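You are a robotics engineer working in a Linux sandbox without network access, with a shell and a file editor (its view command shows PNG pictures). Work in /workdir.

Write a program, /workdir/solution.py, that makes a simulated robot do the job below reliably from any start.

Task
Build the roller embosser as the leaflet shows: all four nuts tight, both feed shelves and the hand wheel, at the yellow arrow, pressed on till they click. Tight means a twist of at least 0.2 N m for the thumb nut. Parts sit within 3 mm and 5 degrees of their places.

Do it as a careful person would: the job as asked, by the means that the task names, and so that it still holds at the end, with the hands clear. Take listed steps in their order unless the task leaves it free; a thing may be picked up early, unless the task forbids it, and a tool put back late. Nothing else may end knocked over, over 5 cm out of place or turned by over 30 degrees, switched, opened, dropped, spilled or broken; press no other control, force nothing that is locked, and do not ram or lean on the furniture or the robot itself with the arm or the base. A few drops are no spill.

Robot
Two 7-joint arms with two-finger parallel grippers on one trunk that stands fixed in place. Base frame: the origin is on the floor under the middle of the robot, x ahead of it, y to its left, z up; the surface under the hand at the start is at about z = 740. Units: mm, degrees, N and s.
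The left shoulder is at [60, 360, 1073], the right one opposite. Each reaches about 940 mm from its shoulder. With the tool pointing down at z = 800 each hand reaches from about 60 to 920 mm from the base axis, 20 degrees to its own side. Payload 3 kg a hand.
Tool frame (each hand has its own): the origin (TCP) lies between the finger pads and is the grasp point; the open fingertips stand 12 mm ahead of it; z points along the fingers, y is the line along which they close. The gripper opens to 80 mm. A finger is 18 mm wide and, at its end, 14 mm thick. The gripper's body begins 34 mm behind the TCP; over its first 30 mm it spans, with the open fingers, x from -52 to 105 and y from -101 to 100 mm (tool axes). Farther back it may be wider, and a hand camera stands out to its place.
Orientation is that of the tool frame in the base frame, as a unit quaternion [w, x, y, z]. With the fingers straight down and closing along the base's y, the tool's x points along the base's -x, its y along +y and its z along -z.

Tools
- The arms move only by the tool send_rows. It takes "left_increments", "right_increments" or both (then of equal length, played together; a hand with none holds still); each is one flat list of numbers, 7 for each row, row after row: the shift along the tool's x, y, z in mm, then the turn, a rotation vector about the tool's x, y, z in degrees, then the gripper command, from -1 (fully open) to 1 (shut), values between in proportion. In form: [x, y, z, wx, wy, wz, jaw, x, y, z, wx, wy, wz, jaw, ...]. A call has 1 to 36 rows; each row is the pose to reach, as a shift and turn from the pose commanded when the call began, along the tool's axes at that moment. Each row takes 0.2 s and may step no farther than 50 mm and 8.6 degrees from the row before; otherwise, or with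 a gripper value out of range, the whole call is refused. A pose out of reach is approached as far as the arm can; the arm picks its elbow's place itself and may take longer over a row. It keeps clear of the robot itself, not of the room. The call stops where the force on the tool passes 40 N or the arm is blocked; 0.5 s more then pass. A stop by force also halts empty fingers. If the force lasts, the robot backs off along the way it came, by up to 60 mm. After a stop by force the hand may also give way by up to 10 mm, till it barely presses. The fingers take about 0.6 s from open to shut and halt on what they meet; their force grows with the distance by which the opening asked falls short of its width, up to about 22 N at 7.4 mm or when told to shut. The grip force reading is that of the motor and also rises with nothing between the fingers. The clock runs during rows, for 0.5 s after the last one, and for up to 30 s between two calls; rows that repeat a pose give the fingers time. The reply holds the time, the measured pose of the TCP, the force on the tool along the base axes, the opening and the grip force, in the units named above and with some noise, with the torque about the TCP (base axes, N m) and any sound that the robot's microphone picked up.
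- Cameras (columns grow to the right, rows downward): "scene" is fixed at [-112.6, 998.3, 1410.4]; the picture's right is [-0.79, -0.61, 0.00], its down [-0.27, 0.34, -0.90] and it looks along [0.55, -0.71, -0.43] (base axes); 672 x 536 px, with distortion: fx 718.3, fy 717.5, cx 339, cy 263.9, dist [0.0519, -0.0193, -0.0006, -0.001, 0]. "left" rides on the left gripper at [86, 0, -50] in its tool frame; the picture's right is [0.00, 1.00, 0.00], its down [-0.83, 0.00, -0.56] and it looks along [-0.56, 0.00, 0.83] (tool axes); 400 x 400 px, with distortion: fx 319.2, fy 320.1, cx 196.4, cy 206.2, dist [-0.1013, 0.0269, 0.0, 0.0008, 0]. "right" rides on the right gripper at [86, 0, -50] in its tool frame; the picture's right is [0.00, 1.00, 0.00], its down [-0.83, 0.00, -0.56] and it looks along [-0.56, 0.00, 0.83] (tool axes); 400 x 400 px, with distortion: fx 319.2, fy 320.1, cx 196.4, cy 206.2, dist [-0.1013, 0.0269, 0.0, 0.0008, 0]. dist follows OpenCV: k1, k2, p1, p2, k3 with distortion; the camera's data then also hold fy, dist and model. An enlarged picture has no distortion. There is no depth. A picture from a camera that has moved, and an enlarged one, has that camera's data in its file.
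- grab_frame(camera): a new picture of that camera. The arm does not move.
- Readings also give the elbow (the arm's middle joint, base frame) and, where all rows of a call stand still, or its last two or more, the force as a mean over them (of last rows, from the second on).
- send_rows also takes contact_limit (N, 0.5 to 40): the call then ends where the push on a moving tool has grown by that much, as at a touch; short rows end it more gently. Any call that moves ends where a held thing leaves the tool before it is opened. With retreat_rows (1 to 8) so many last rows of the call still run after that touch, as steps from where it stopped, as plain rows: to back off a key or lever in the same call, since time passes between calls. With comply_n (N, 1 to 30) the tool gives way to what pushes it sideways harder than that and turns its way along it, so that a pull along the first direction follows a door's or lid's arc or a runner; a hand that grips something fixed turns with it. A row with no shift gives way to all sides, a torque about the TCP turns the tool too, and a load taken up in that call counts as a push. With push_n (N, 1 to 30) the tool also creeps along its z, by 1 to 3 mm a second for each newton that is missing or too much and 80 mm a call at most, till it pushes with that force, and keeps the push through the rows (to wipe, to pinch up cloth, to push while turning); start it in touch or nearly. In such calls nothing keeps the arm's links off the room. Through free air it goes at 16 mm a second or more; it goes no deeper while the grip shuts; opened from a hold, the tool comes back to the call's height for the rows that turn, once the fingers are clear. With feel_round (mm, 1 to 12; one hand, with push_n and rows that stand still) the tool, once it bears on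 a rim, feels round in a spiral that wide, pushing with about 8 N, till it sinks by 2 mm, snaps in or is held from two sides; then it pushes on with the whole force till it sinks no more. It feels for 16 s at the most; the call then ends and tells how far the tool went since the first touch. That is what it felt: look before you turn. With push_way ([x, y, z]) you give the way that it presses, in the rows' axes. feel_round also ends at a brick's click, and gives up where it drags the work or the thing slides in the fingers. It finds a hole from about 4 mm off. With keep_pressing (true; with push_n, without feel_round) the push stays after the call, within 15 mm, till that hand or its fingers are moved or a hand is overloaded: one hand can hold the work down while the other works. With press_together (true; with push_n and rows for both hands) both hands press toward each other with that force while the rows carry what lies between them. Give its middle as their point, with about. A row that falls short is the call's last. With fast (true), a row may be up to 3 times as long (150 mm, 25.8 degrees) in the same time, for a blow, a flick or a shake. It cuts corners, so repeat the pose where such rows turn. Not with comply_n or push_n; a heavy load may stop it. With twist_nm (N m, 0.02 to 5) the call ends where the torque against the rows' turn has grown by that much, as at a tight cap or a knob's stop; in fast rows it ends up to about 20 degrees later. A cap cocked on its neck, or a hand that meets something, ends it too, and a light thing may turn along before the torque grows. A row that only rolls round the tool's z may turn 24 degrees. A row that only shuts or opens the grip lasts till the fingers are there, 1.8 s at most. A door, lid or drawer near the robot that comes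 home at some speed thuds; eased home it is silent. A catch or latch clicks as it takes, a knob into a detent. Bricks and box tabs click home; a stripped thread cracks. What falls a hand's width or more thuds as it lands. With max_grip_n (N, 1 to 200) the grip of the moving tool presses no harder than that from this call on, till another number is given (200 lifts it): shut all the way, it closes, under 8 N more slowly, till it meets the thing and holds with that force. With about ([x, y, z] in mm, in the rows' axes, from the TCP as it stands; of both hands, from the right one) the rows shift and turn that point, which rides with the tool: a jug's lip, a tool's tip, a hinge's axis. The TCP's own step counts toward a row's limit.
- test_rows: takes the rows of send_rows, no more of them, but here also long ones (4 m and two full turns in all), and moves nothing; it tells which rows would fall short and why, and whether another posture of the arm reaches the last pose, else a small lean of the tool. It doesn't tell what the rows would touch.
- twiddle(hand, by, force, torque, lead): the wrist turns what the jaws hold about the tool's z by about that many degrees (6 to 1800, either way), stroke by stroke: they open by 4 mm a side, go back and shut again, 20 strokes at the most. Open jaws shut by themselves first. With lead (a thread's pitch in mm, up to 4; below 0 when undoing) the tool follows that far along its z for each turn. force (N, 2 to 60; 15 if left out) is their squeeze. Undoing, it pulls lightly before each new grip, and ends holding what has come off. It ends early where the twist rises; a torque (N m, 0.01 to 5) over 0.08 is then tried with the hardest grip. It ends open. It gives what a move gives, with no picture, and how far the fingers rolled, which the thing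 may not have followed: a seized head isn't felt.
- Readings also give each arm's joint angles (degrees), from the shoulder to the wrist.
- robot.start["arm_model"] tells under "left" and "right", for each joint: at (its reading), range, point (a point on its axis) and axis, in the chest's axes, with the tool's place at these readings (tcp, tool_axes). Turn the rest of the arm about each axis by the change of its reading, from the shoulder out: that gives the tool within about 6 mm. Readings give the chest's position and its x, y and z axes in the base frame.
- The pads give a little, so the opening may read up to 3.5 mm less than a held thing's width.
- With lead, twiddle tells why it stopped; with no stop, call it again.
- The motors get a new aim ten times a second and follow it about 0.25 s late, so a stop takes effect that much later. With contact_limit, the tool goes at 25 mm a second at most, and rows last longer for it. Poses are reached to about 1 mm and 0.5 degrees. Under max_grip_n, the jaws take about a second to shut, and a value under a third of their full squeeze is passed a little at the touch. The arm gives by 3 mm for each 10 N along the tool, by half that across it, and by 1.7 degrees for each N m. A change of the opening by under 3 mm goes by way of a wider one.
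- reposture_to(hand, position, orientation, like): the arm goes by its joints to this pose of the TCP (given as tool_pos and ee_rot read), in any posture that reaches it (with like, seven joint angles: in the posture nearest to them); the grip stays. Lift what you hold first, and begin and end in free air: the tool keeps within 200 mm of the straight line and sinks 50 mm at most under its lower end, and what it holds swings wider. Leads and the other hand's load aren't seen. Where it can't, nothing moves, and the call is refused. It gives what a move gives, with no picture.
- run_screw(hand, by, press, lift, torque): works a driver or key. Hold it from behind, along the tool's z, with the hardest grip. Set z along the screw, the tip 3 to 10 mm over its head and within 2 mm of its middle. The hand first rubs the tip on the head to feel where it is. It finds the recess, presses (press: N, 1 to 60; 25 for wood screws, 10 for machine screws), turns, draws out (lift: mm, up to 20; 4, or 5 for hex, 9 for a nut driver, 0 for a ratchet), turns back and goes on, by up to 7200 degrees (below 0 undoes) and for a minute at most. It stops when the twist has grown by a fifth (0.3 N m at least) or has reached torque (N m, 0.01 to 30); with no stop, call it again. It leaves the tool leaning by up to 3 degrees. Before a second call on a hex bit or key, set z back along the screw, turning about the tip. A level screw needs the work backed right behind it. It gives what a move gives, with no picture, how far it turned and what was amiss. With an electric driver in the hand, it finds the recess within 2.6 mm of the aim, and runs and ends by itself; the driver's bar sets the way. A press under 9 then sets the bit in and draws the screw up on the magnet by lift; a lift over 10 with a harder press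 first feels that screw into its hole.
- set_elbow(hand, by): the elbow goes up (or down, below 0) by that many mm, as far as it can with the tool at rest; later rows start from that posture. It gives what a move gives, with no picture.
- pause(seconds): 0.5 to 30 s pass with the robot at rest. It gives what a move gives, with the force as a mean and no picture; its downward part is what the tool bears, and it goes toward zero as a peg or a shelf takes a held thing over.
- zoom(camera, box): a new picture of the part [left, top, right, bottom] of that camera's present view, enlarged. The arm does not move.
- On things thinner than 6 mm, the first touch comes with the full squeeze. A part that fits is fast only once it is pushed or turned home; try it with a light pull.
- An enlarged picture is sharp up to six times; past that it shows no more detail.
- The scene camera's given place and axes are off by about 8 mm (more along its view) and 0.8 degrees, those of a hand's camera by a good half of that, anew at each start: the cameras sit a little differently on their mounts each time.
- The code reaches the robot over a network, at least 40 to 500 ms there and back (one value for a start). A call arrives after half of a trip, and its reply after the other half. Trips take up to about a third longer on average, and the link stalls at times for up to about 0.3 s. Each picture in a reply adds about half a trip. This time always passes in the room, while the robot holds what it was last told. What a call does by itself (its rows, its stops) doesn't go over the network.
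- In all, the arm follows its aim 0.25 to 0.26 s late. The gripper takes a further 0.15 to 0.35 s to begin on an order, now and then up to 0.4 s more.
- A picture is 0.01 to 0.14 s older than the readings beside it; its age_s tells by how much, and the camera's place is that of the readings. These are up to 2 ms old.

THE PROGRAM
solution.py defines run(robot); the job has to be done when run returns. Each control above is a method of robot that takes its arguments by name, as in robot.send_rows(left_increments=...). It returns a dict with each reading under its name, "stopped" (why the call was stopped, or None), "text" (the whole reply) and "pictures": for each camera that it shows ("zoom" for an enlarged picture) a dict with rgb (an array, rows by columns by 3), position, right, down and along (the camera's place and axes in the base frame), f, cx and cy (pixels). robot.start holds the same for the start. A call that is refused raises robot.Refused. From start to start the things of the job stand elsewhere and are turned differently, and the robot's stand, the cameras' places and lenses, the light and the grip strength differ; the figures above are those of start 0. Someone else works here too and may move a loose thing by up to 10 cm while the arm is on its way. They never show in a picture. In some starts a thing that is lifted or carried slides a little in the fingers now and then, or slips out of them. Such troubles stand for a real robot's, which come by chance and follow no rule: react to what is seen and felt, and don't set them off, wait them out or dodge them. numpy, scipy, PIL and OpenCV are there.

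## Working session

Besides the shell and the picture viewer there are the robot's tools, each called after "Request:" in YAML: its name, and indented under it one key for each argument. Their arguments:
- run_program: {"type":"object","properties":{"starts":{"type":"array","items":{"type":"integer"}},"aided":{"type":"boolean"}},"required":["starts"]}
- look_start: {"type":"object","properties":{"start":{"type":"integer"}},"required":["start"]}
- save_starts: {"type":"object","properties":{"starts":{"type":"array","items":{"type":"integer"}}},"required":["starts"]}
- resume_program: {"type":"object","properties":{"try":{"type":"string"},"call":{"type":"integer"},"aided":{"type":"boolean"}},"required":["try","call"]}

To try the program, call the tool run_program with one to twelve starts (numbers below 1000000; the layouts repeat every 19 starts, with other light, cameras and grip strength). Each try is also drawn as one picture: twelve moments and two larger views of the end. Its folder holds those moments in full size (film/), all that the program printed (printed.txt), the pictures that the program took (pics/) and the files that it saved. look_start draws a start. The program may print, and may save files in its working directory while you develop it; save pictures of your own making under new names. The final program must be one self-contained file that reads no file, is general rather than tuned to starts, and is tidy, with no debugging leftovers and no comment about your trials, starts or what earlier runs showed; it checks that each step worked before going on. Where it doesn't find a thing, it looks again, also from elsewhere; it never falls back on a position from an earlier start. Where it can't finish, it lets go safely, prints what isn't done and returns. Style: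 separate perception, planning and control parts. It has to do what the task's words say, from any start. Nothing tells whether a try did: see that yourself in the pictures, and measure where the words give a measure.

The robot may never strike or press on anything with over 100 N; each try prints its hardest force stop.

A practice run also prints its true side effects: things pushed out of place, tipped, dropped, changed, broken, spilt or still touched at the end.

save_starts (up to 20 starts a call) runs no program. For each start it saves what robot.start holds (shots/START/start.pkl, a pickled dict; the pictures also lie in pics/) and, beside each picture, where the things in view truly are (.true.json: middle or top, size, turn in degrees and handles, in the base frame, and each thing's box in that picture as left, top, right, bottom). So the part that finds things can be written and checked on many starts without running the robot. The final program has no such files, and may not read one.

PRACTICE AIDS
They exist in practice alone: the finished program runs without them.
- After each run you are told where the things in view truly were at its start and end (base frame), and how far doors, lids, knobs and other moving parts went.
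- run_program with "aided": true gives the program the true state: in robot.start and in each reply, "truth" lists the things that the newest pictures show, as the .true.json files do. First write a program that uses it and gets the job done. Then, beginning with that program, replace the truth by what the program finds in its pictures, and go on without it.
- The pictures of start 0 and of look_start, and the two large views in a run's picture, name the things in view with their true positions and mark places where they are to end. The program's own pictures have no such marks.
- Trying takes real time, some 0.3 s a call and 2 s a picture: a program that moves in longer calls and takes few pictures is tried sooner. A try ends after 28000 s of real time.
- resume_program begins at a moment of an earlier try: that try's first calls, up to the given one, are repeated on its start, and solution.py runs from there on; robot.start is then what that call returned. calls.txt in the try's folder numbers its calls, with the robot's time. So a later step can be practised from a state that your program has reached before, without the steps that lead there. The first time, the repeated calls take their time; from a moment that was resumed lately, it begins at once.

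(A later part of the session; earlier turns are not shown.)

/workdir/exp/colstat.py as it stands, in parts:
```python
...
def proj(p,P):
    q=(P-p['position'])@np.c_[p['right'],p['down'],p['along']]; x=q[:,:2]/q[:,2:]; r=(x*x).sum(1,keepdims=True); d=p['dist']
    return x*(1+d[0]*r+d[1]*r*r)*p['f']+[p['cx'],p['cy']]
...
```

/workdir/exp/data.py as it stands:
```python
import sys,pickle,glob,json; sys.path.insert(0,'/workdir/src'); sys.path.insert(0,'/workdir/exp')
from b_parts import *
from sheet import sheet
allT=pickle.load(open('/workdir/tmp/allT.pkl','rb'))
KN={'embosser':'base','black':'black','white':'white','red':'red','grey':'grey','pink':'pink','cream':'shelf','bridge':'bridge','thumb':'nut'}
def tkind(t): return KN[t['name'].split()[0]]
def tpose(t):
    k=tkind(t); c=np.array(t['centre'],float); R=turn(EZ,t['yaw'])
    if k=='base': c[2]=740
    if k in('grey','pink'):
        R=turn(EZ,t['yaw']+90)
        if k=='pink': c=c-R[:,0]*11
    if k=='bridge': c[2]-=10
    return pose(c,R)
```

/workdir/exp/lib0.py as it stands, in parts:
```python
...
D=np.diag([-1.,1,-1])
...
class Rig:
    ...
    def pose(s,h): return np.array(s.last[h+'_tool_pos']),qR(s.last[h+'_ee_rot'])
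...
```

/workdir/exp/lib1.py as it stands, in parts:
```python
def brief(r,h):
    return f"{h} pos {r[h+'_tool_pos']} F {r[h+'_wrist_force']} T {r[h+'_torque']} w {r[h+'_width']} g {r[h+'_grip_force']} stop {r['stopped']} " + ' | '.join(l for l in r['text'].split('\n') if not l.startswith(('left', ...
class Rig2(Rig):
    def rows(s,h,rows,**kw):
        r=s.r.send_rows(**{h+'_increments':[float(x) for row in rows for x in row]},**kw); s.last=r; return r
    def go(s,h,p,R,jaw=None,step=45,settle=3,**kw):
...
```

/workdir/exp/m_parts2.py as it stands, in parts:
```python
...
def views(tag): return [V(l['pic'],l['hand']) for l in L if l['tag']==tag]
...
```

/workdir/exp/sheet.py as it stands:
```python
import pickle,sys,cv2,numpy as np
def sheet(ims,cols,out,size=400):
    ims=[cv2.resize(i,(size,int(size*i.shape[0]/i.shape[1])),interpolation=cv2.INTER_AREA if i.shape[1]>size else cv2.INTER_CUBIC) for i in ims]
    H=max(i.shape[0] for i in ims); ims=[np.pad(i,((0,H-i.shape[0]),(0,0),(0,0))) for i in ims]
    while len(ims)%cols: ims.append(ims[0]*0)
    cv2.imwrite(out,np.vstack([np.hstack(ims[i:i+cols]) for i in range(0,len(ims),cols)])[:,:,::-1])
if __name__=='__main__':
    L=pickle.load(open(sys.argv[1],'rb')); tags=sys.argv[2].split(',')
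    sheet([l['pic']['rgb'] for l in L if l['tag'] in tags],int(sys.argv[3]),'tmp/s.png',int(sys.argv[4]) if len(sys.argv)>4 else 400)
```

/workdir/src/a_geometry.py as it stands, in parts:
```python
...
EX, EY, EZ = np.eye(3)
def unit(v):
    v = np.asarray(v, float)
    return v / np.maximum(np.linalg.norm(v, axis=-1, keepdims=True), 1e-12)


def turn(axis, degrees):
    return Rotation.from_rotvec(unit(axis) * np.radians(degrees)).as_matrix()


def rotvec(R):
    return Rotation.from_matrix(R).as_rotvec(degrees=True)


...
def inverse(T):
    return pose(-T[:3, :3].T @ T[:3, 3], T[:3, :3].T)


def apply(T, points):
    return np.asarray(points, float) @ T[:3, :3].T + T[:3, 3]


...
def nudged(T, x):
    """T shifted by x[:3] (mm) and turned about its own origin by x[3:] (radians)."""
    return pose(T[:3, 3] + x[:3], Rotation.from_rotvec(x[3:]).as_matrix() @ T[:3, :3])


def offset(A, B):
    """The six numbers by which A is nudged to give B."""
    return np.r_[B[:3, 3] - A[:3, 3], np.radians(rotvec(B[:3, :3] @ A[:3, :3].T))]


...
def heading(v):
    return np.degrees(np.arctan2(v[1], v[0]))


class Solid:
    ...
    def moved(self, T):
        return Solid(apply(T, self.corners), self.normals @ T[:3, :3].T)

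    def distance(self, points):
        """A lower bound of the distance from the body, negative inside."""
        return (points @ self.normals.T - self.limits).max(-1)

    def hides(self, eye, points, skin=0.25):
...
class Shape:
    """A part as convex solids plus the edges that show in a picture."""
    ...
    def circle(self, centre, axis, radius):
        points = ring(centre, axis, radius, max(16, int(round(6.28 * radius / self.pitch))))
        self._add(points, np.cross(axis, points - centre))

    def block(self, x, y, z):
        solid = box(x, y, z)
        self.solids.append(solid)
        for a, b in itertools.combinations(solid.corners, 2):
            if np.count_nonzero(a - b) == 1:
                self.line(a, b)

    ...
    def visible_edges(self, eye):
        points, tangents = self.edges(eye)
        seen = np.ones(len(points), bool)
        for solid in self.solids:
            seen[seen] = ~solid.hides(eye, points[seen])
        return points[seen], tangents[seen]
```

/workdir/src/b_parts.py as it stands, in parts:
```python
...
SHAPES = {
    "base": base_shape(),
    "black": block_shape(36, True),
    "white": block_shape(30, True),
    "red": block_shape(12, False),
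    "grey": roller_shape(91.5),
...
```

View /workdir/tmp/s.png

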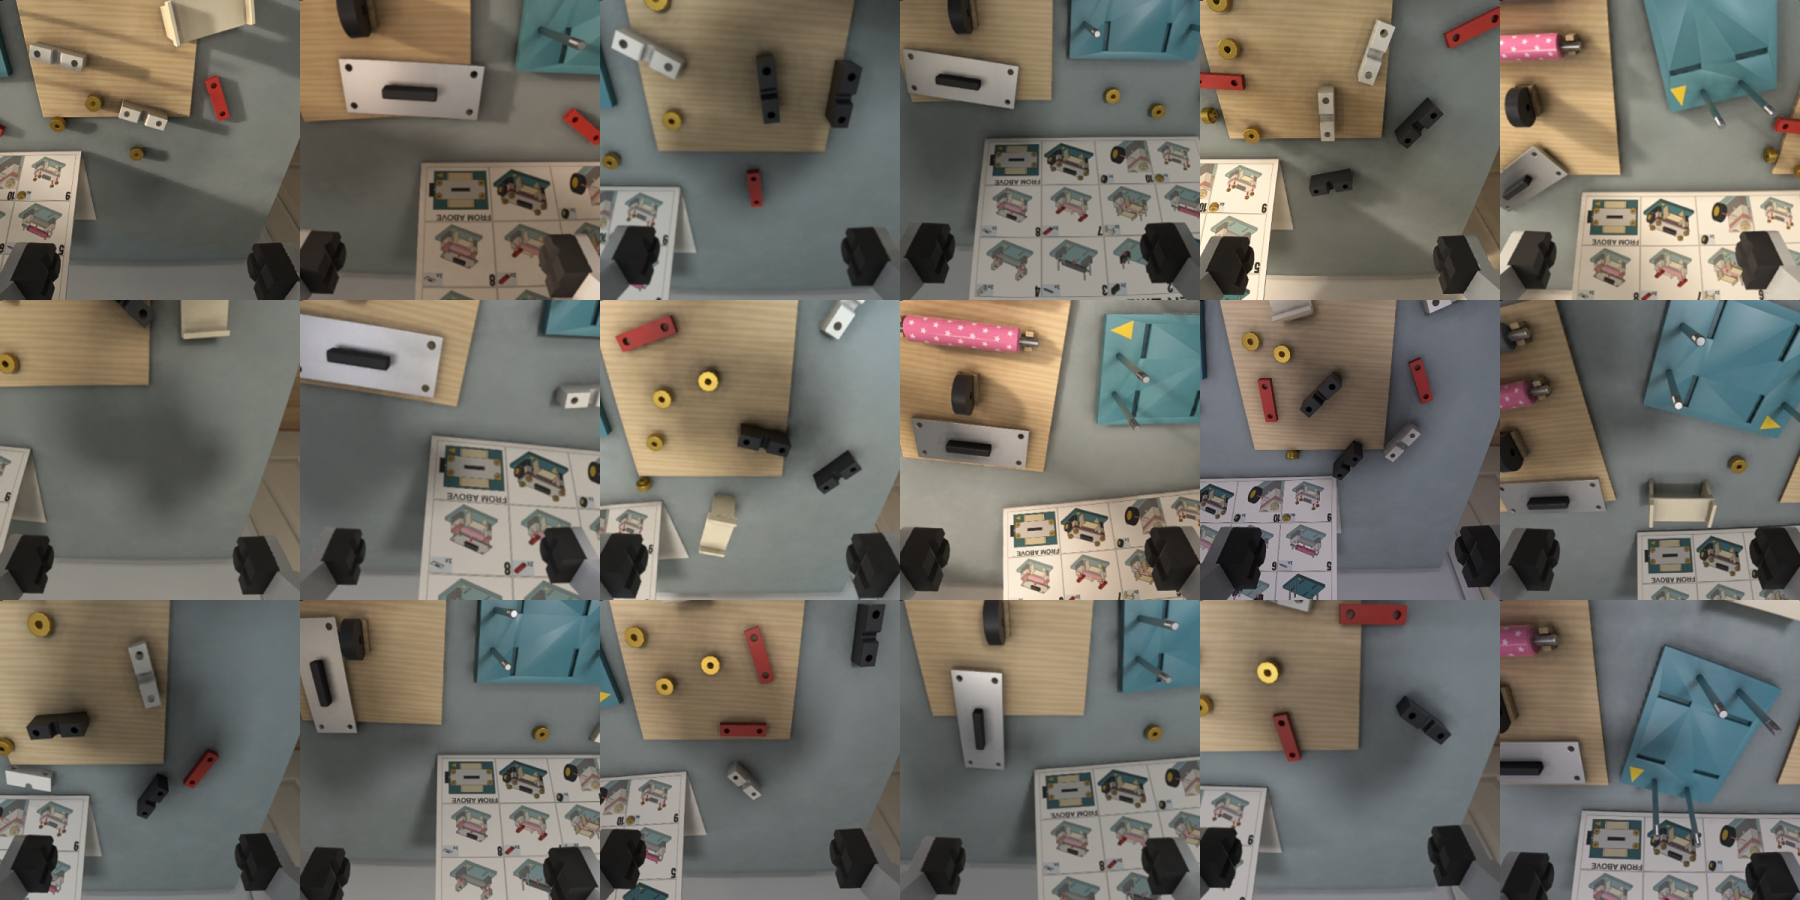

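```bash
cd /workdir; cat exp/lib0.py exp/lib1.py > solution.py; cat >> solution.py <<'E'
def run(robot):
    import time,os
    t=time.time(); c=time.process_time(); a=np.random.rand(300,400).astype(np.float32); b=a.copy()
    for i in range(20000): b+=a
    print('cpu',os.cpu_count(),time.time()-t,time.process_time()-c)
    g=Rig2(robot); h='left'
    g.go('right',[400,-600,1080],D)
    g.go(h,[560,0,900],D,settle=0); o=[g.pose(h)[0]]
    for i in range(5): g.last=robot.pause(seconds=.5); o.append(g.pose(h)[0])
    print('pause',(np.array(o)-[560,0,900]).round(1).tolist()); o=[]
    for i in range(4): g.rows(h,[[0]*6+[-1]]); o.append(g.pose(h)[0])
    print('zero',(np.array(o)-[560,0,900]).round(1).tolist())
    for d in ([.4,0,0],[-.4,0,0],[0,.4,0],[0,0,-.8],[0,1.5,0],[0,-1.5,0]):
        o=[]; p0=g.pose(h)[0]
        for i in range(3):
            g.rows(h,[list(D.T@d)+[0,0,0,-1]]*2); p=g.pose(h)[0]; o.append(p-p0); p0=p
        print(d,np.round(o,1).tolist())
    for n in (5,12):
        p0=g.pose(h)[0]; g.rows(h,[[0,0,25*min(i,n)/n,0,0,0,-1] for i in range(1,n+3)]); a=g.pose(h)[0]-p0
        g.rows(h,[[0,0,-25*min(i,n)/n,0,0,0,-1] for i in range(1,n+3)]); print('downup',a.round(1),(g.pose(h)[0]-p0).round(1))
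    r=robot.test_rows(left_increments=[-500,0,0,0,0,0,-1]); print({k:v for k,v in r.items() if k!='truth'})
    r=robot.test_rows(left_increments=[0,0,0,0,0,200,-1]); print(r['text'])
    t=g.last['clock']; r=g.rows(h,[[0,0,0,0,0,24*i,-1] for i in range(1,5)]); print(r['clock']-t,r['left_joint angles'],r['left_ee_rot'])
    t=r['clock']; r=g.rows(h,[[0,0,0,0,0,0,1]]); print(r['clock']-t,brief(r,h))
    t=r['clock']; r=g.rows(h,[[0,0,0,0,0,0,0]]); print(r['clock']-t,brief(r,h))
    r=robot.grab_frame(camera=h); print(list(r))
E
```

```text
(no output)
```

Request:
run_program:
  starts: [8]

```text
start 8: the program ran to its end; ended at 48 s after 39 calls; force stops 0; side effects: none; picture: runs/008_start8/film.png
truly, at the start (base frame, mm): embosser base middle [585.0, 14.0, 800.0], turned -89.0 degrees; black foot block middle [595.0, 249.0, 766.0], turned 79.0 degrees; white bearing block middle [681.0, 452.0, 755.0], turned 120.0 degrees; red pressure block middle [839.0, 331.0, 746.0], turned 80.0 degrees; black foot block middle [720.0, 247.0, 766.0], turned 13.0 degrees; white bearing block middle [730.0, 29.0, 755.0], turned 49.0 degrees; red pressure block middle [815.0, 246.0, 746.0], turned 35.0 degrees; grey rubber roller middle [459.0, -311.0, 767.0], turned -174.0 degrees; pink star roller middle [525.0, -315.0, 767.0], turned -174.0 degrees; bridge plate middle [690.0, -285.0, 762.0], turned -84.0 degrees; cream feed shelf middle [447.0, 386.0, 773.0], turned 28.0 degrees; cream feed shelf middle [583.0, 347.0, 781.0], turned 171.0 degrees; thumb nut middle [698.0, 162.0, 756.0], turned 112.0 degrees; thumb nut middle [648.0, 194.0, 756.0], turned -97.0 degrees; thumb nut middle [568.0, 172.0, 756.0], turned -87.0 degrees; thumb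 nut middle [504.0, 204.0, 756.0], turned 150.0 degrees
truly, at the end (base frame, mm): embosser base middle [585.0, 14.0, 800.0], turned -89.0 degrees; black foot block middle [595.0, 249.0, 766.0], turned 79.0 degrees; white bearing block middle [681.0, 452.0, 755.0], turned 120.0 degrees; red pressure block middle [839.0, 331.0, 746.0], turned 80.0 degrees; black foot block middle [720.0, 247.0, 766.0], turned 13.0 degrees; white bearing block middle [730.0, 29.0, 755.0], turned 49.0 degrees; red pressure block middle [815.0, 246.0, 746.0], turned 35.0 degrees; grey rubber roller middle [459.0, -311.0, 767.0], turned -174.0 degrees; pink star roller middle [525.0, -315.0, 767.0], turned -174.0 degrees; bridge plate middle [690.0, -285.0, 762.0], turned -84.0 degrees; cream feed shelf middle [447.0, 386.0, 773.0], turned 28.0 degrees; cream feed shelf middle [583.0, 347.0, 781.0], turned 171.0 degrees; thumb nut middle [698.0, 162.0, 756.0], turned 112.0 degrees; thumb nut middle [648.0, 194.0, 756.0], turned -97.0 degrees; thumb nut middle [568.0, 172.0, 756.0], turned -87.0 degrees; thumb nut middle [504.0, 204.0, 756.0], turned 150.0 degrees
cpu 2 0.5221846103668213 0.522142601
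pause [[0.2, -0.8, -0.7], [0.4, -0.6, -0.2], [0.4, -0.6, -0.3], [0.4, -0.6, -0.3], [0.4, -0.6, -0.3], [0.4, -0.6, -0.3]]
zero [[0.4, -0.6, -0.3], [0.4, -0.6, -0.3], [0.4, -0.6, -0.3], [0.4, -0.6, -0.3]]
[0.4, 0, 0] [[0.0, 0.0, 0.0], [0.0, 0.0, 0.0], [0.0, 0.0, 0.0]]
[-0.4, 0, 0] [[0.0, 0.0, 0.0], [0.0, 0.0, 0.0], [0.0, 0.0, 0.0]]
[0, 0.4, 0] [[0.0, 0.0, 0.0], [-0.3, 1.3, 0.1], [0.0, 0.0, -0.1]]
[0, 0, -0.8] [[-0.2, 0.1, -1.1], [0.1, 0.0, 0.2], [-0.1, -0.1, -0.9]]
[0, 1.5, 0] [[-0.1, 1.3, 0.1], [0.0, 1.7, -0.3], [0.5, 1.1, 0.0]]
[0, -1.5, 0] [[-0.5, -1.1, -0.2], [-0.3, -1.5, 0.2], [0.4, -1.1, -0.6]]
downup [ -0.1  -0.8 -24.6] [-0.2  0.2  0.5]
downup [  0.   -0.4 -24.9] [ 0.2 -0.7 -0.2]
{'stopped': None, 'text': 'left hand would fall short: row 1 (row 1: the arm is stretched; short by 278.0 mm and 0.0 degrees; no clear posture reaches the last pose from here)', 'left hand would fall short': 'row 1 (row 1: the arm is stretched; short by 278.0 mm and 0.0 degrees; no clear posture reaches the last pose from here)', 'pictures': {}}
every row is in reach
1.6000000000000014 [5.3, 28.1, 32.3, 112.1, -20.5, 45.2, -47.7] [0.003, 0.748, 0.664, -0.001]
1.5999999999999943 left pos [560.2, 0.7, 897.9] F [-0.1, 0.7, -0.9] T [0.0, -0.01, -0.02] w 0.2 g 16.2 stop None 
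1.2000000000000028 left pos [560.2, 0.7, 898.0] F [0.2, -1.0, -0.6] T [0.02, 0.01, -0.01] w 40.2 g 0.0 stop None 
['stopped', 'text', 'taken', 'pictures']
```

```bash
cd /workdir
cat >> src/b_parts.py <<'E'


def hand_shape(opening):
    """The gripper, its camera and the wrist, in the tool frame."""
    s, w = Shape(4.0), opening / 2
    for side in (1, -1):
        s.block((-9.5, 9.5), sorted((side * w, side * (w + 15))), (-9, 12))
        s.block((-10, 10), sorted((side * (w + 7), side * (w + 21))), (-18, -9))
        s.block((-11, 11), sorted((side * (w + 10), side * (w + 27))), (-35, -18))
    s.pitch = 8.0
    s.block((-21, 21), (-103, 103), (-75, -35))
    s.block((-32, 32), (-106, 106), (-130, -75))
    s.block((-52, -21), (-16, 16), (-86, -47))
    s.block((76, 105), (-15, 15), (-86, -50))
    s.block((105, 112), (-15, 15), (-80, -60))
    s.block((30, 76), (-6, 6), (-102, -72))
    s.pitch = 16.0
    s.block((-80, 80), (-80, 80), (-160, -112))
    s.block((-50, 50), (-50, 50), (-260, -160))
    return s
E
cat > src/c_vision.py <<'E'
from b_parts import *  # module

# ======================================================================
# Perception: pictures, fitting a part's edges, searching the table
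# ======================================================================

# Ranges of warmth, greenness (log ratios, the table being zero) and
# log brightness against the picture's median.
ANY = (-9, 9)
COLOURS = {
    "base": ((-9, -0.16), (-0.02, 9), ANY),
    "black": ((-0.25, 0.5), (-0.16, 0.07), (-9, -0.45)),
    "white": ((-0.02, 0.3), (-0.08, 0.015), (-0.45, 9)),
    "red": ((0.55, 9), (-9, -0.2), ANY),
    "grey": ((-0.25, 0.22), (-0.1, 0.01), (-1.2, 0.15)),
    "pink": ((0.0, 0.7), (-9, -0.12), ANY),
    "shelf": ((0.12, 0.38), (-0.02, 0.07), (-0.45, 9)),
    "bridge": ((-0.15, 0.3), (-0.1, 0.01), ANY),
    "nut": ((0.62, 9), (0.08, 9), ANY),
    "wheel": ((-0.25, 0.5), (-0.16, 0.07), (-9, -0.4)),
    "wood": ((0.32, 0.75), (-0.04, 0.09), (-0.8, 9)),
    "leaflet": ((-0.05, 0.4), (-0.08, 0.04), (-0.6, 9)),
}
COLOUR_SLACK = (0.07, 0.035, 0.25)


def tones(rgb):
    log = np.log(cv2.GaussianBlur(rgb.astype(np.float32), (0, 0), 1.0) + 4)
    r, g, b = cv2.split(log)
    return np.dstack([r - b, g - (r + b) / 2, (r + g + b) / 3])


def sample(image, pixels):
    pixels = pixels.astype(np.float32)
    return cv2.remap(image, pixels[..., 0], pixels[..., 1], cv2.INTER_LINEAR)


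class Camera:
    """What is learnt about one camera: its error on the mount and its colour cast."""

    def __init__(self):
        self.error = np.eye(4)
        self.cast = np.zeros(2)

    def balance(self, pictures):
        t = np.vstack([tones(p.rgb)[::3, ::3].reshape(-1, 3) for p in pictures])
        t = t[(np.abs(t[:, 0]) < 0.22) & (np.abs(t[:, 1] - 0.02) < 0.06) & (t[:, 2] > 4.2)]
        if len(t) > 500:
            self.cast = np.array([np.percentile(t[:, 0], 40), np.median(t[:, 1])])


class Picture:
    def __init__(self, data, camera, fingers=()):
        self.rgb, self.camera, self.fingers = data["rgb"], camera, list(fingers)
        axes = np.column_stack([data["right"], data["down"], data["along"]])
        self.reported = pose(data["position"], Rotation.from_matrix(axes).as_matrix())
        self.focal = np.array([data["f"], data.get("fy", data["f"])])
        self.centre = np.array([data["cx"], data["cy"]])
        self.dist = np.array(data.get("dist", np.zeros(5)), float)
        self.size = np.array(self.rgb.shape[1::-1])
        r, g, b = cv2.split(cv2.GaussianBlur(self.rgb.astype(np.float32), (0, 0), 0.8))
        light = (r + g + b) / 3
        self.features = np.dstack([light, 1.2 * (r - b), 2.0 * (g - (r + b) / 2)])
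        scale = 8 * (cv2.GaussianBlur(light, (0, 0), 4)[..., None] + 20)
        self.gx = cv2.Sobel(self.features, -1, 1, 0) / scale
        self.gy = cv2.Sobel(self.features, -1, 0, 1) / scale
        self._likeness = {}

    @property
    def place(self):
        return self.reported @ self.camera.error

    def project(self, points):
        """Pixels and depths of points in the base frame."""
        place = self.place
        q = (points - place[:3, 3]) @ place[:3, :3]
        depth = np.maximum(q[..., 2], 1.0)
        x, y = np.clip(q[..., 0] / depth, -2, 2), np.clip(q[..., 1] / depth, -2, 2)
        if self.dist.any():
            k1, k2, p1, p2, k3 = self.dist
            r = x * x + y * y
            k = 1 + r * (k1 + r * (k2 + r * k3))
            x, y = (x * k + 2 * p1 * x * y + p2 * (r + 2 * x * x),
                    y * k + p1 * (r + 2 * y * y) + 2 * p2 * x * y)
        return np.stack([x, y], -1) * self.focal + self.centre, depth

    def on_level(self, pixels, z):
        """Where the rays through pixels meet the level plane at height z."""
        matrix = np.array([[self.focal[0], 0, self.centre[0]], [0, self.focal[1], self.centre[1]], [0, 0, 1]])
        flat = cv2.undistortPoints(np.asarray(pixels, float).reshape(-1, 1, 2), matrix, self.dist)[:, 0]
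        rays = np.column_stack([flat, np.ones(len(flat))]) @ self.place[:3, :3].T
        eye = self.place[:3, 3]
        return eye + rays * ((z - eye[2]) / np.minimum(rays[:, 2:], -0.05))

    def holds(self, pixels, margin=3):
        return ((pixels > margin) & (pixels < self.size - 1 - margin)).all(-1)

    def shows(self, points, blinds=()):
        seen = self.holds(self.project(points)[0])
        eye = self.place[:3, 3]
        for solid in self.fingers + list(blinds):
            if seen.any():
                seen[seen] = ~solid.hides(eye, points[seen], skin=-0.5)
        return seen

    def likeness(self, colour):
        """For each pixel, from 0 to 1, how well it has the named colour."""
        if colour not in self._likeness:
            t = tones(self.rgb)
            t -= np.r_[self.camera.cast, np.percentile(t[..., 2], 60)].astype(np.float32)
            like = np.ones(t.shape[:2], np.float32)
            for i, (low, high) in enumerate(COLOURS[colour]):
                inside = np.minimum(t[..., i] - low, high - t[..., i])
                like *= np.clip(0.7 + inside / COLOUR_SLACK[i], 0, 1)
            self._likeness[colour] = like
        return self._likeness[colour]

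    def open_view(self):
        """1 where the fingers leave the view free."""
        free = np.ones(self.rgb.shape[:2], np.float32)
        for solid in self.fingers:
            corners = self.project(solid.corners)[0].astype(np.int32)
            cv2.fillConvexPoly(free, cv2.convexHull(corners), 0)
        return cv2.erode(free, np.ones((13, 13)), borderValue=0)

    def find_edges(self, pixels, normals, reach):
        """Offset along each normal to the likeliest edge, and that edge's strength from 0 to 1."""
        steps = np.linspace(-1, 1, 2 * int(np.clip(3 * reach, 5, 24)) + 1) * max(2 * reach, 2.5)
        track = pixels[:, None] + steps[None, :, None] * normals[:, None]
        gx, gy = sample(self.gx, track), sample(self.gy, track)
        nx, ny = normals.astype(np.float32).T[:, :, None, None]
        across = np.sqrt(((gx * nx + gy * ny) ** 2).sum(2))
        along = np.sqrt(((gy * nx - gx * ny) ** 2).sum(2))
        peak = across > 2 * along
        peak[:, 1:-1] &= (across[:, 1:-1] >= across[:, :-2]) & (across[:, 1:-1] > across[:, 2:])
        peak[:, [0, -1]] = False
        merit = peak * across / (across + 0.06) * np.exp(-0.5 * (steps / reach) ** 2)
        i, k = np.arange(len(pixels)), merit.argmax(1).clip(1, len(steps) - 2)
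        a, b, c = across[i, k - 1], across[i, k], across[i, k + 1]
        shift = ((a - c) / np.minimum(2 * (a + c - 2 * b), -1e-9)).clip(-1, 1)
        return steps[k] + shift * (steps[1] - steps[0]), peak[i, k] * b * b / (b * b + 0.03 ** 2)


class Match:
    """A shape's visible edge points, each paired with an edge in one picture."""

    def __init__(self, picture, shape, place, reach, blinds=()):
        self.picture = picture
        local, tangents = shape.visible_edges(apply(inverse(place), picture.place[:3, 3]))
        points = apply(place, local)
        pixels, depth = picture.project(points)
        run = picture.project(points + 0.1 * tangents @ place[:3, :3].T)[0] - pixels
        share = np.linalg.norm(run, axis=1) * 10 * depth / picture.focal[0]
        seen = picture.shows(points, blinds) & (share > 0.3)
        self.local, self.count = local[seen], int(seen.sum())
        self.share = self.count / max(1, np.count_nonzero(share > 0.3))
        if self.count:
            self.pixel_mm = depth[seen].mean() / picture.focal[0]
            self.normals = unit(run[seen])[:, ::-1] * (-1, 1)
            self.reach = max(reach / self.pixel_mm, 1.3)
            self.miss, self.strength = picture.find_edges(pixels[seen], self.normals, self.reach)
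            self.found = pixels[seen] + self.miss[:, None] * self.normals

    def equations(self, place):
        """Points, the way each should move, by how many mm, and the weight of that."""
        points = apply(place, self.local)
        pixels, depth = self.picture.project(points)
        miss = ((self.found - pixels) * self.normals).sum(1)
        flat = (pixels - self.picture.centre) / self.picture.focal
        ways = np.column_stack([self.normals, -(self.normals * flat).sum(1)]) @ self.picture.place[:3, :3].T
        weight = self.strength / (1 + (2 * self.miss / self.reach) ** 2)
        weight *= min(1, 40 / self.count) / (0.3 ** 2 + (0.5 * self.pixel_mm) ** 2)
        return points, ways, miss * depth / self.picture.focal[0], weight

    def agreement(self):
        """How well each point lies on an edge, from 0 to 1."""
        return self.strength * np.exp(-0.5 * (self.miss / max(1.0, 0.45 / self.pixel_mm)) ** 2)


def stiffness(shift, degrees, axes=np.eye(3)):
    """The weight of a prior with these spreads along and about the given axes."""
    spread = np.r_[np.ones(3) * shift, np.radians(np.ones(3) * degrees)]
    frame = np.kron(np.eye(2), axes)
    return frame @ np.diag(spread ** -2.0) @ frame.T


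LOOSE = stiffness(8, 12)
FLAT = stiffness((30, 30, 0.3), (0.05, 0.05, 20))


def fit(shape, start, pictures, prior=LOOSE, reaches=(4, 3, 2, 1.2, 0.8, 0.5), blinds=()):
    """Moves a shape till its edges lie on those of the pictures. Gives the pose and its quality."""
    place = start
    for reach in reaches:
        lhs, rhs = prior.copy(), prior @ offset(place, start)
        for match in (Match(p, shape, place, reach, blinds) for p in pictures):
            if match.count:
                points, ways, miss, weight = match.equations(place)
                rows = np.hstack([ways, np.cross(points - place[:3, 3], ways)])
                lhs += rows.T @ (rows * weight[:, None])
                rhs += rows.T @ (weight * miss)
        place = nudged(place, np.linalg.solve(lhs, rhs))
    return place, quality(shape, place, pictures, blinds)


def quality(shape, place, pictures, blinds=()):
    """The share of a shape's visible edges that the pictures bear out."""
    matches = [m for m in (Match(p, shape, place, 0.6, blinds) for p in pictures) if m.count > 8]
    if not matches:
        return 0.0
    return float(np.average([m.agreement().mean() for m in matches], weights=[m.share for m in matches]))


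def calibrate(camera, sightings, base, table_spread):
    """Finds a hand camera's error on its mount, and the base's pose, from the base as
    seen in several pictures. Each sighting is a picture and the pose fitted in it alone."""
    shape, start = SHAPES["base"], base
    prior = np.zeros((12, 12))
    prior[:6, :6] = stiffness((50, 50, table_spread), (0.05, 0.05, 20))
    prior[6:, 6:] = stiffness(6, 0.7)
    matches = [Match(p, shape, alone, 1.0) for p, alone in sightings]
    for reach in (None, None, 2.0, 1.2, 0.8, 0.6, 0.6):
        if reach:
            matches = [Match(p, shape, base, reach) for p, _ in sightings]
        lhs, rhs = prior.copy(), prior @ np.r_[offset(base, start), offset(camera.error, np.eye(4))]
        for match in matches:
            points, ways, miss, weight = match.equations(base)
            axes, eye = match.picture.reported[:3, :3], match.picture.place[:3, 3]
            rows = np.hstack([ways, np.cross(points - base[:3, 3], ways),
                              -ways @ axes, -np.cross(points - eye, ways) @ axes])
            lhs += rows.T @ (rows * weight[:, None])
            rhs += rows.T @ (weight * miss)
        step = np.linalg.solve(lhs, rhs)
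        base, camera.error = nudged(base, step[:6]), nudged(camera.error, step[6:])
    return base, quality(shape, base, [p for p, _ in sightings])


class Stencil:
    """What a shape, lying one way up, shows from above: level edges and points of its top."""

    def __init__(self, shape, R, highest=90):
        corners = np.vstack([s.corners for s in shape.solids]) @ R.T
        self.R, self.rise = R, -corners[:, 2].min()
        points, tangents = shape.edges(R.T @ EZ * 1000)
        keep = (np.abs(tangents @ R[2]) < 0.5) & (points @ R[2] + self.rise < highest)
        for lean in (EX, -EX, EY, -EY):
            for solid in shape.solids:
                keep &= ~solid.hides(R.T @ (EZ + 0.12 * lean) * 1000, points, skin=0.4)
        chosen = np.flatnonzero(keep)
        chosen = chosen[np.linspace(0, len(chosen) - 1, min(len(chosen), 64)).astype(int)]
        self.points, self.tangents = points[chosen] @ R.T, tangents[chosen] @ R.T
        tops = surface(shape, R.T @ EZ * 1000) @ R.T
        tops = tops[tops[:, 2] + self.rise < highest]
        self.tops = tops[np.linspace(0, len(tops) - 1, min(len(tops), 14)).astype(int)]


def surface(shape, eye):
    """Points spread over the part of a shape's surface that faces the eye."""
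    spots = []
    for solid in shape.solids:
        low, high = solid.corners.min(0), solid.corners.max(0)
        count = int(np.clip(np.prod(np.sort(high - low)[1:]) / 40, 2, 60))
        spread = (np.arange(1, count + 1)[:, None] * (0.8192, 0.6710, 0.5497)) % 1
        inner = low + (high - low) * (0.12 + 0.76 * spread)
        inner = inner[solid.distance(inner) < 0]
        slope = unit(eye - inner) @ solid.normals.T
        room = solid.limits - inner @ solid.normals.T
        spots.append(inner + unit(eye - inner) * np.where(slope > 1e-6, room / np.maximum(slope, 1e-6), 1e9).min(1)[:, None])
    spots = np.vstack(spots)
    for solid in shape.solids:
        spots = spots[~solid.hides(eye, spots)]
    return spots


def colour_share(shape, place, pictures, colour, blinds=()):
    """The share of a shape's visible surface that has the named colour."""
    values = []
    for p in pictures:
        spots = apply(place, surface(shape, apply(inverse(place), p.place[:3, 3])))
        spots = spots[p.shows(spots, blinds)]
        if len(spots):
            values.append(sample(p.likeness(colour), p.project(spots)[0][None])[0])
    return float(np.concatenate(values).mean()) if values else 0.0


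class Sweep:
    """Level edges and colours that the pictures agree on, layer by layer above the table."""

    CELL, LAYER, WAYS, BORDER = 2.5, 4.0, 8, 88

    def __init__(self, pictures, low, high):
        self.corner = np.asarray(low, float)[:2] - self.BORDER * self.CELL
        self.inner = np.ceil((np.asarray(high, float)[:2] - np.asarray(low, float)[:2]) / self.CELL).astype(int)
        self.cells = self.inner + 2 * self.BORDER
        self.views = []
        for p in pictures:
            power = (p.gx ** 2 + p.gy ** 2).sum(2)
            self.views.append((p, p.open_view(), power / (power + 0.04 ** 2)))
        self._maps, self._edges, self._colours = {}, {}, {}

    def _rectified(self, layer):
        """For each picture: its window of cells, its pixel for each cell, and its weight there."""
        if layer not in self._maps:
            z, found = layer * self.LAYER, []
            for p, free, strength in self.views:
                rim = p.on_level(list(itertools.product(*np.linspace(0, p.size, 3).T)), z)[:, :2]
                a, b = (np.clip((e - self.corner) / self.CELL, 0, self.cells).astype(int)
                        for e in (rim.min(0), rim.max(0)))
                if (b - a).min() < 4:
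                    continue
                xy = (np.mgrid[a[0]:b[0], a[1]:b[1]].transpose(1, 2, 0)) * self.CELL + self.corner
                pixels, depth = p.project(np.dstack([xy, np.full(xy.shape[:2], z)]))
                steep = (p.place[2, 3] - z) / np.hypot(np.linalg.norm(xy - p.place[:2, 3], axis=2), p.place[2, 3] - z)
                weight = sample(free, pixels) * np.minimum(p.focal[0] / depth, 1.5) ** 2 * steep ** 3
                window = np.s_[a[0]:b[0], a[1]:b[1]]
                found.append((p, strength, window, pixels.astype(np.float32), weight.astype(np.float32)))
            total = np.full(self.cells, 0.02, np.float32)
            for _, _, window, _, weight in found:
                total[window] += weight
            self._maps[layer] = [(*v[:4], v[4] / total[v[2]]) for v in found]
        return self._maps[layer]

    def edges(self, layer):
        if layer not in self._edges:
            layers = np.zeros((self.WAYS, *self.cells), np.float32)
            for p, strength, window, pixels, weight in self._rectified(layer):
                fine = cv2.resize(pixels, None, fx=2, fy=2)
                flat = cv2.GaussianBlur(sample(p.features, fine), (0, 0), 0.7)
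                gx, gy = cv2.Sobel(flat, -1, 0, 1), cv2.Sobel(flat, -1, 1, 0)
                ones = np.ones((1, 3))
                c, s = cv2.transform(gy * gy - gx * gx, ones), cv2.transform(-2 * gx * gy, ones)
                gain = sample(strength, fine) / (c * c + s * s + 1e-6)
                for k in range(self.WAYS):
                    a = 2 * np.pi * k / self.WAYS
                    along = np.maximum(cv2.addWeighted(c, np.cos(a), s, np.sin(a), 0), 0)
                    wide = cv2.dilate(along * along * gain, np.ones((3, 3)))
                    layers[k][window] += weight * cv2.resize(wide, weight.shape[::-1], interpolation=cv2.INTER_AREA)
            self._edges[layer] = [(255 * (e - 0.6 * cv2.blur(e, (7, 7))).clip(0, 1)).astype(np.uint8) for e in layers]
        return self._edges[layer]

    def colour(self, layer, name):
        if (layer, name) not in self._colours:
            total = np.zeros(self.cells, np.float32)
            for p, _, window, pixels, weight in self._rectified(layer):
                total[window] += weight * sample(p.likeness(name), pixels)
            self._colours[layer, name] = (255 * total).astype(np.uint8)
        return self._colours[layer, name]

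    def _gather(self, planes, points):
        total = np.zeros(self.inner, np.uint16)
        steps = np.rint(points[:, :2] / self.CELL).astype(int).clip(-self.BORDER, self.BORDER) + self.BORDER
        for plane, (i, j) in zip(planes, steps):
            total += plane[i:i + self.inner[0], j:j + self.inner[1]]
        return total.astype(np.float32) / (255 * len(planes))

    def search(self, stencil, colour, yaws, heights, count):
        """The best places for a stencil whose origin is at one of the heights, as (score, pose)."""
        best, which = np.zeros(self.inner, np.float32), np.zeros(self.inner, int)
        trials = list(itertools.product(yaws, heights))
        for n, (yaw, z) in enumerate(trials):
            R = turn(EZ, yaw)
            points, tangents, tops = stencil.points @ R.T, stencil.tangents @ R.T, stencil.tops @ R.T
            ways = np.rint(np.arctan2(tangents[:, 1], tangents[:, 0]) / np.pi * self.WAYS).astype(int) % self.WAYS
            layers = np.rint((points[:, 2] + z) / self.LAYER).astype(int)
            score = self._gather([self.edges(a)[k] for a, k in zip(layers, ways)], points)
            layers = 2 * np.rint((tops[:, 2] + z) / self.LAYER / 2).astype(int)
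            score *= self._gather([self.colour(a, colour) for a in layers], tops)
            which[score > best] = n
            np.maximum(best, score, out=best)
        found = []
        while len(found) < count and best.max() > 0.03:
            i, j = np.unravel_index(best.argmax(), best.shape)
            yaw, z = trials[which[i, j]]
            xy = self.corner + (np.array([i, j]) + self.BORDER) * self.CELL
            found.append((float(best[i, j]), pose((*xy, z), turn(EZ, yaw) @ stencil.R)))
            best[max(0, i - 7):i + 8, max(0, j - 7):j + 8] = 0
        return found
E
cat > exp/t_cal.py <<'E'
from data import *
from c_vision import *
import time
NOM=pose((86,0,-50),np.c_[[0,1,0],[-.8268,0,-.5625],[-.5625,0,.8268]])
H80=hand_shape(80)
def mkpic(d,cam,op=80):
    p=Picture(d,cam); tool=p.reported@inverse(NOM); p.fingers=[s.moved(tool) for s in hand_shape(op).solids[:6]]; return p
def overlay(p,items,z=2):
    im=cv2.resize(p.rgb,None,fx=z,fy=z,interpolation=cv2.INTER_CUBIC)
    for sh,X in items:
        m=Match(p,sh,X,.6)
        if m.count:
            for u,w in zip(p.project(apply(X,m.local))[0],m.agreement()): cv2.circle(im,tuple(int(round(((x+.5)*z-.5)*8)) for x in u),7,(0,255,0) if w>.4 else (255,0,0),-1,cv2.LINE_AA,3)
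    return im
def load(s):
    L=pickle.load(open(f'/workdir/runs/007_start{s}/log.pkl','rb')); cams={'left':Camera(),'right':Camera()}; P={h:[mkpic(l['pic'],cams[h]) for l in L if l['tag']=='survey' and l['hand']==h] for h in cams}
    tb=tpose([t for t in allT[s] if tkind(t)=='base'][0]); st=Stencil(SHAPES['base'],np.eye(3))
    for h in cams:
        cams[h].balance(P[h]); sight=[]; t=time.time()
        for p in (P[h][:3] if h=='right' else P[h][3:]):
            c=Sweep([p],tb[:3,3]-40,tb[:3,3]+40); F=[c.search(st,'base',np.arange(a,a+180,3),[740],1) for a in(0,180)]
            F=[fit(SHAPES['base'],f[0][1],[p],stiffness(8,(.5,.5,5)))+(f[0][0],) for f in F if f]; F.sort(key=lambda f:-f[1])
            if __name__=='__main__': print([(round(f[1],2),round(f[2],2),round(heading(f[0][:,0]))) for f in F])
            if F and F[0][1]>.4: sight.append((p,F[0][0]))
        b0=pose((*sight[0][1][:2,3],740),turn(EZ,heading(sight[0][1][:,0])))
        b,q=calibrate(cams[h],sight,b0,1.0)
        if __name__=='__main__': print(s,h,cams[h].cast.round(2),b[:3,3].round(2),round(heading(b[:,0]),2),tb[:3,3],round(q,2),cams[h].error[:3,3].round(2),rotvec(cams[h].error[:3,:3]).round(2),round(time.time()-t,1))
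    return P,b
if __name__=='__main__':
    for s in (0,2,6,14): P,b=load(s)
    im=P['left'][5].rgb*P['left'][5].open_view()[...,None]*.6+P['left'][5].rgb*.4
    sheet([overlay(P['left'][4],[(SHAPES['base'],b)]),im.astype(np.uint8)],2,'/workdir/tmp/s.png',600)
E
cd exp; time python3 t_cal.py
```

```text
[(0.84, 0.18, 86), (0.36, 0.14, -4)]
[(0.83, 0.46, -94), (0.81, 0.39, 86)]
[(0.89, 0.49, -94), (0.84, 0.43, 86)]Traceback (most recent call last):
  File "/workdir/exp/t_cal.py", line 30, in <module>
    for s in (0,2,6,14): P,b=load(s)
                             ~~~~^^^
  File "/workdir/exp/t_cal.py", line 26, in load
    b,q=calibrate(cams[h],sight,b0,1.0)
        ~~~~~~~~~^^^^^^^^^^^^^^^^^^^^^^
  File "/workdir/src/c_vision.py", line 227, in calibrate
    points, ways, miss, weight = match.equations(base)
                                 ~~~~~~~~~~~~~~~^^^^^^
  File "/workdir/src/c_vision.py", line 168, in equations
    miss = ((self.found - pixels) * self.normals).sum(1)
             ^^^^^^^^^^
AttributeError: 'Match' object has no attribute 'found'. Did you mean: 'count'?

real	0m3.074s
user	0m2.486s
sys	0m0.408s
```

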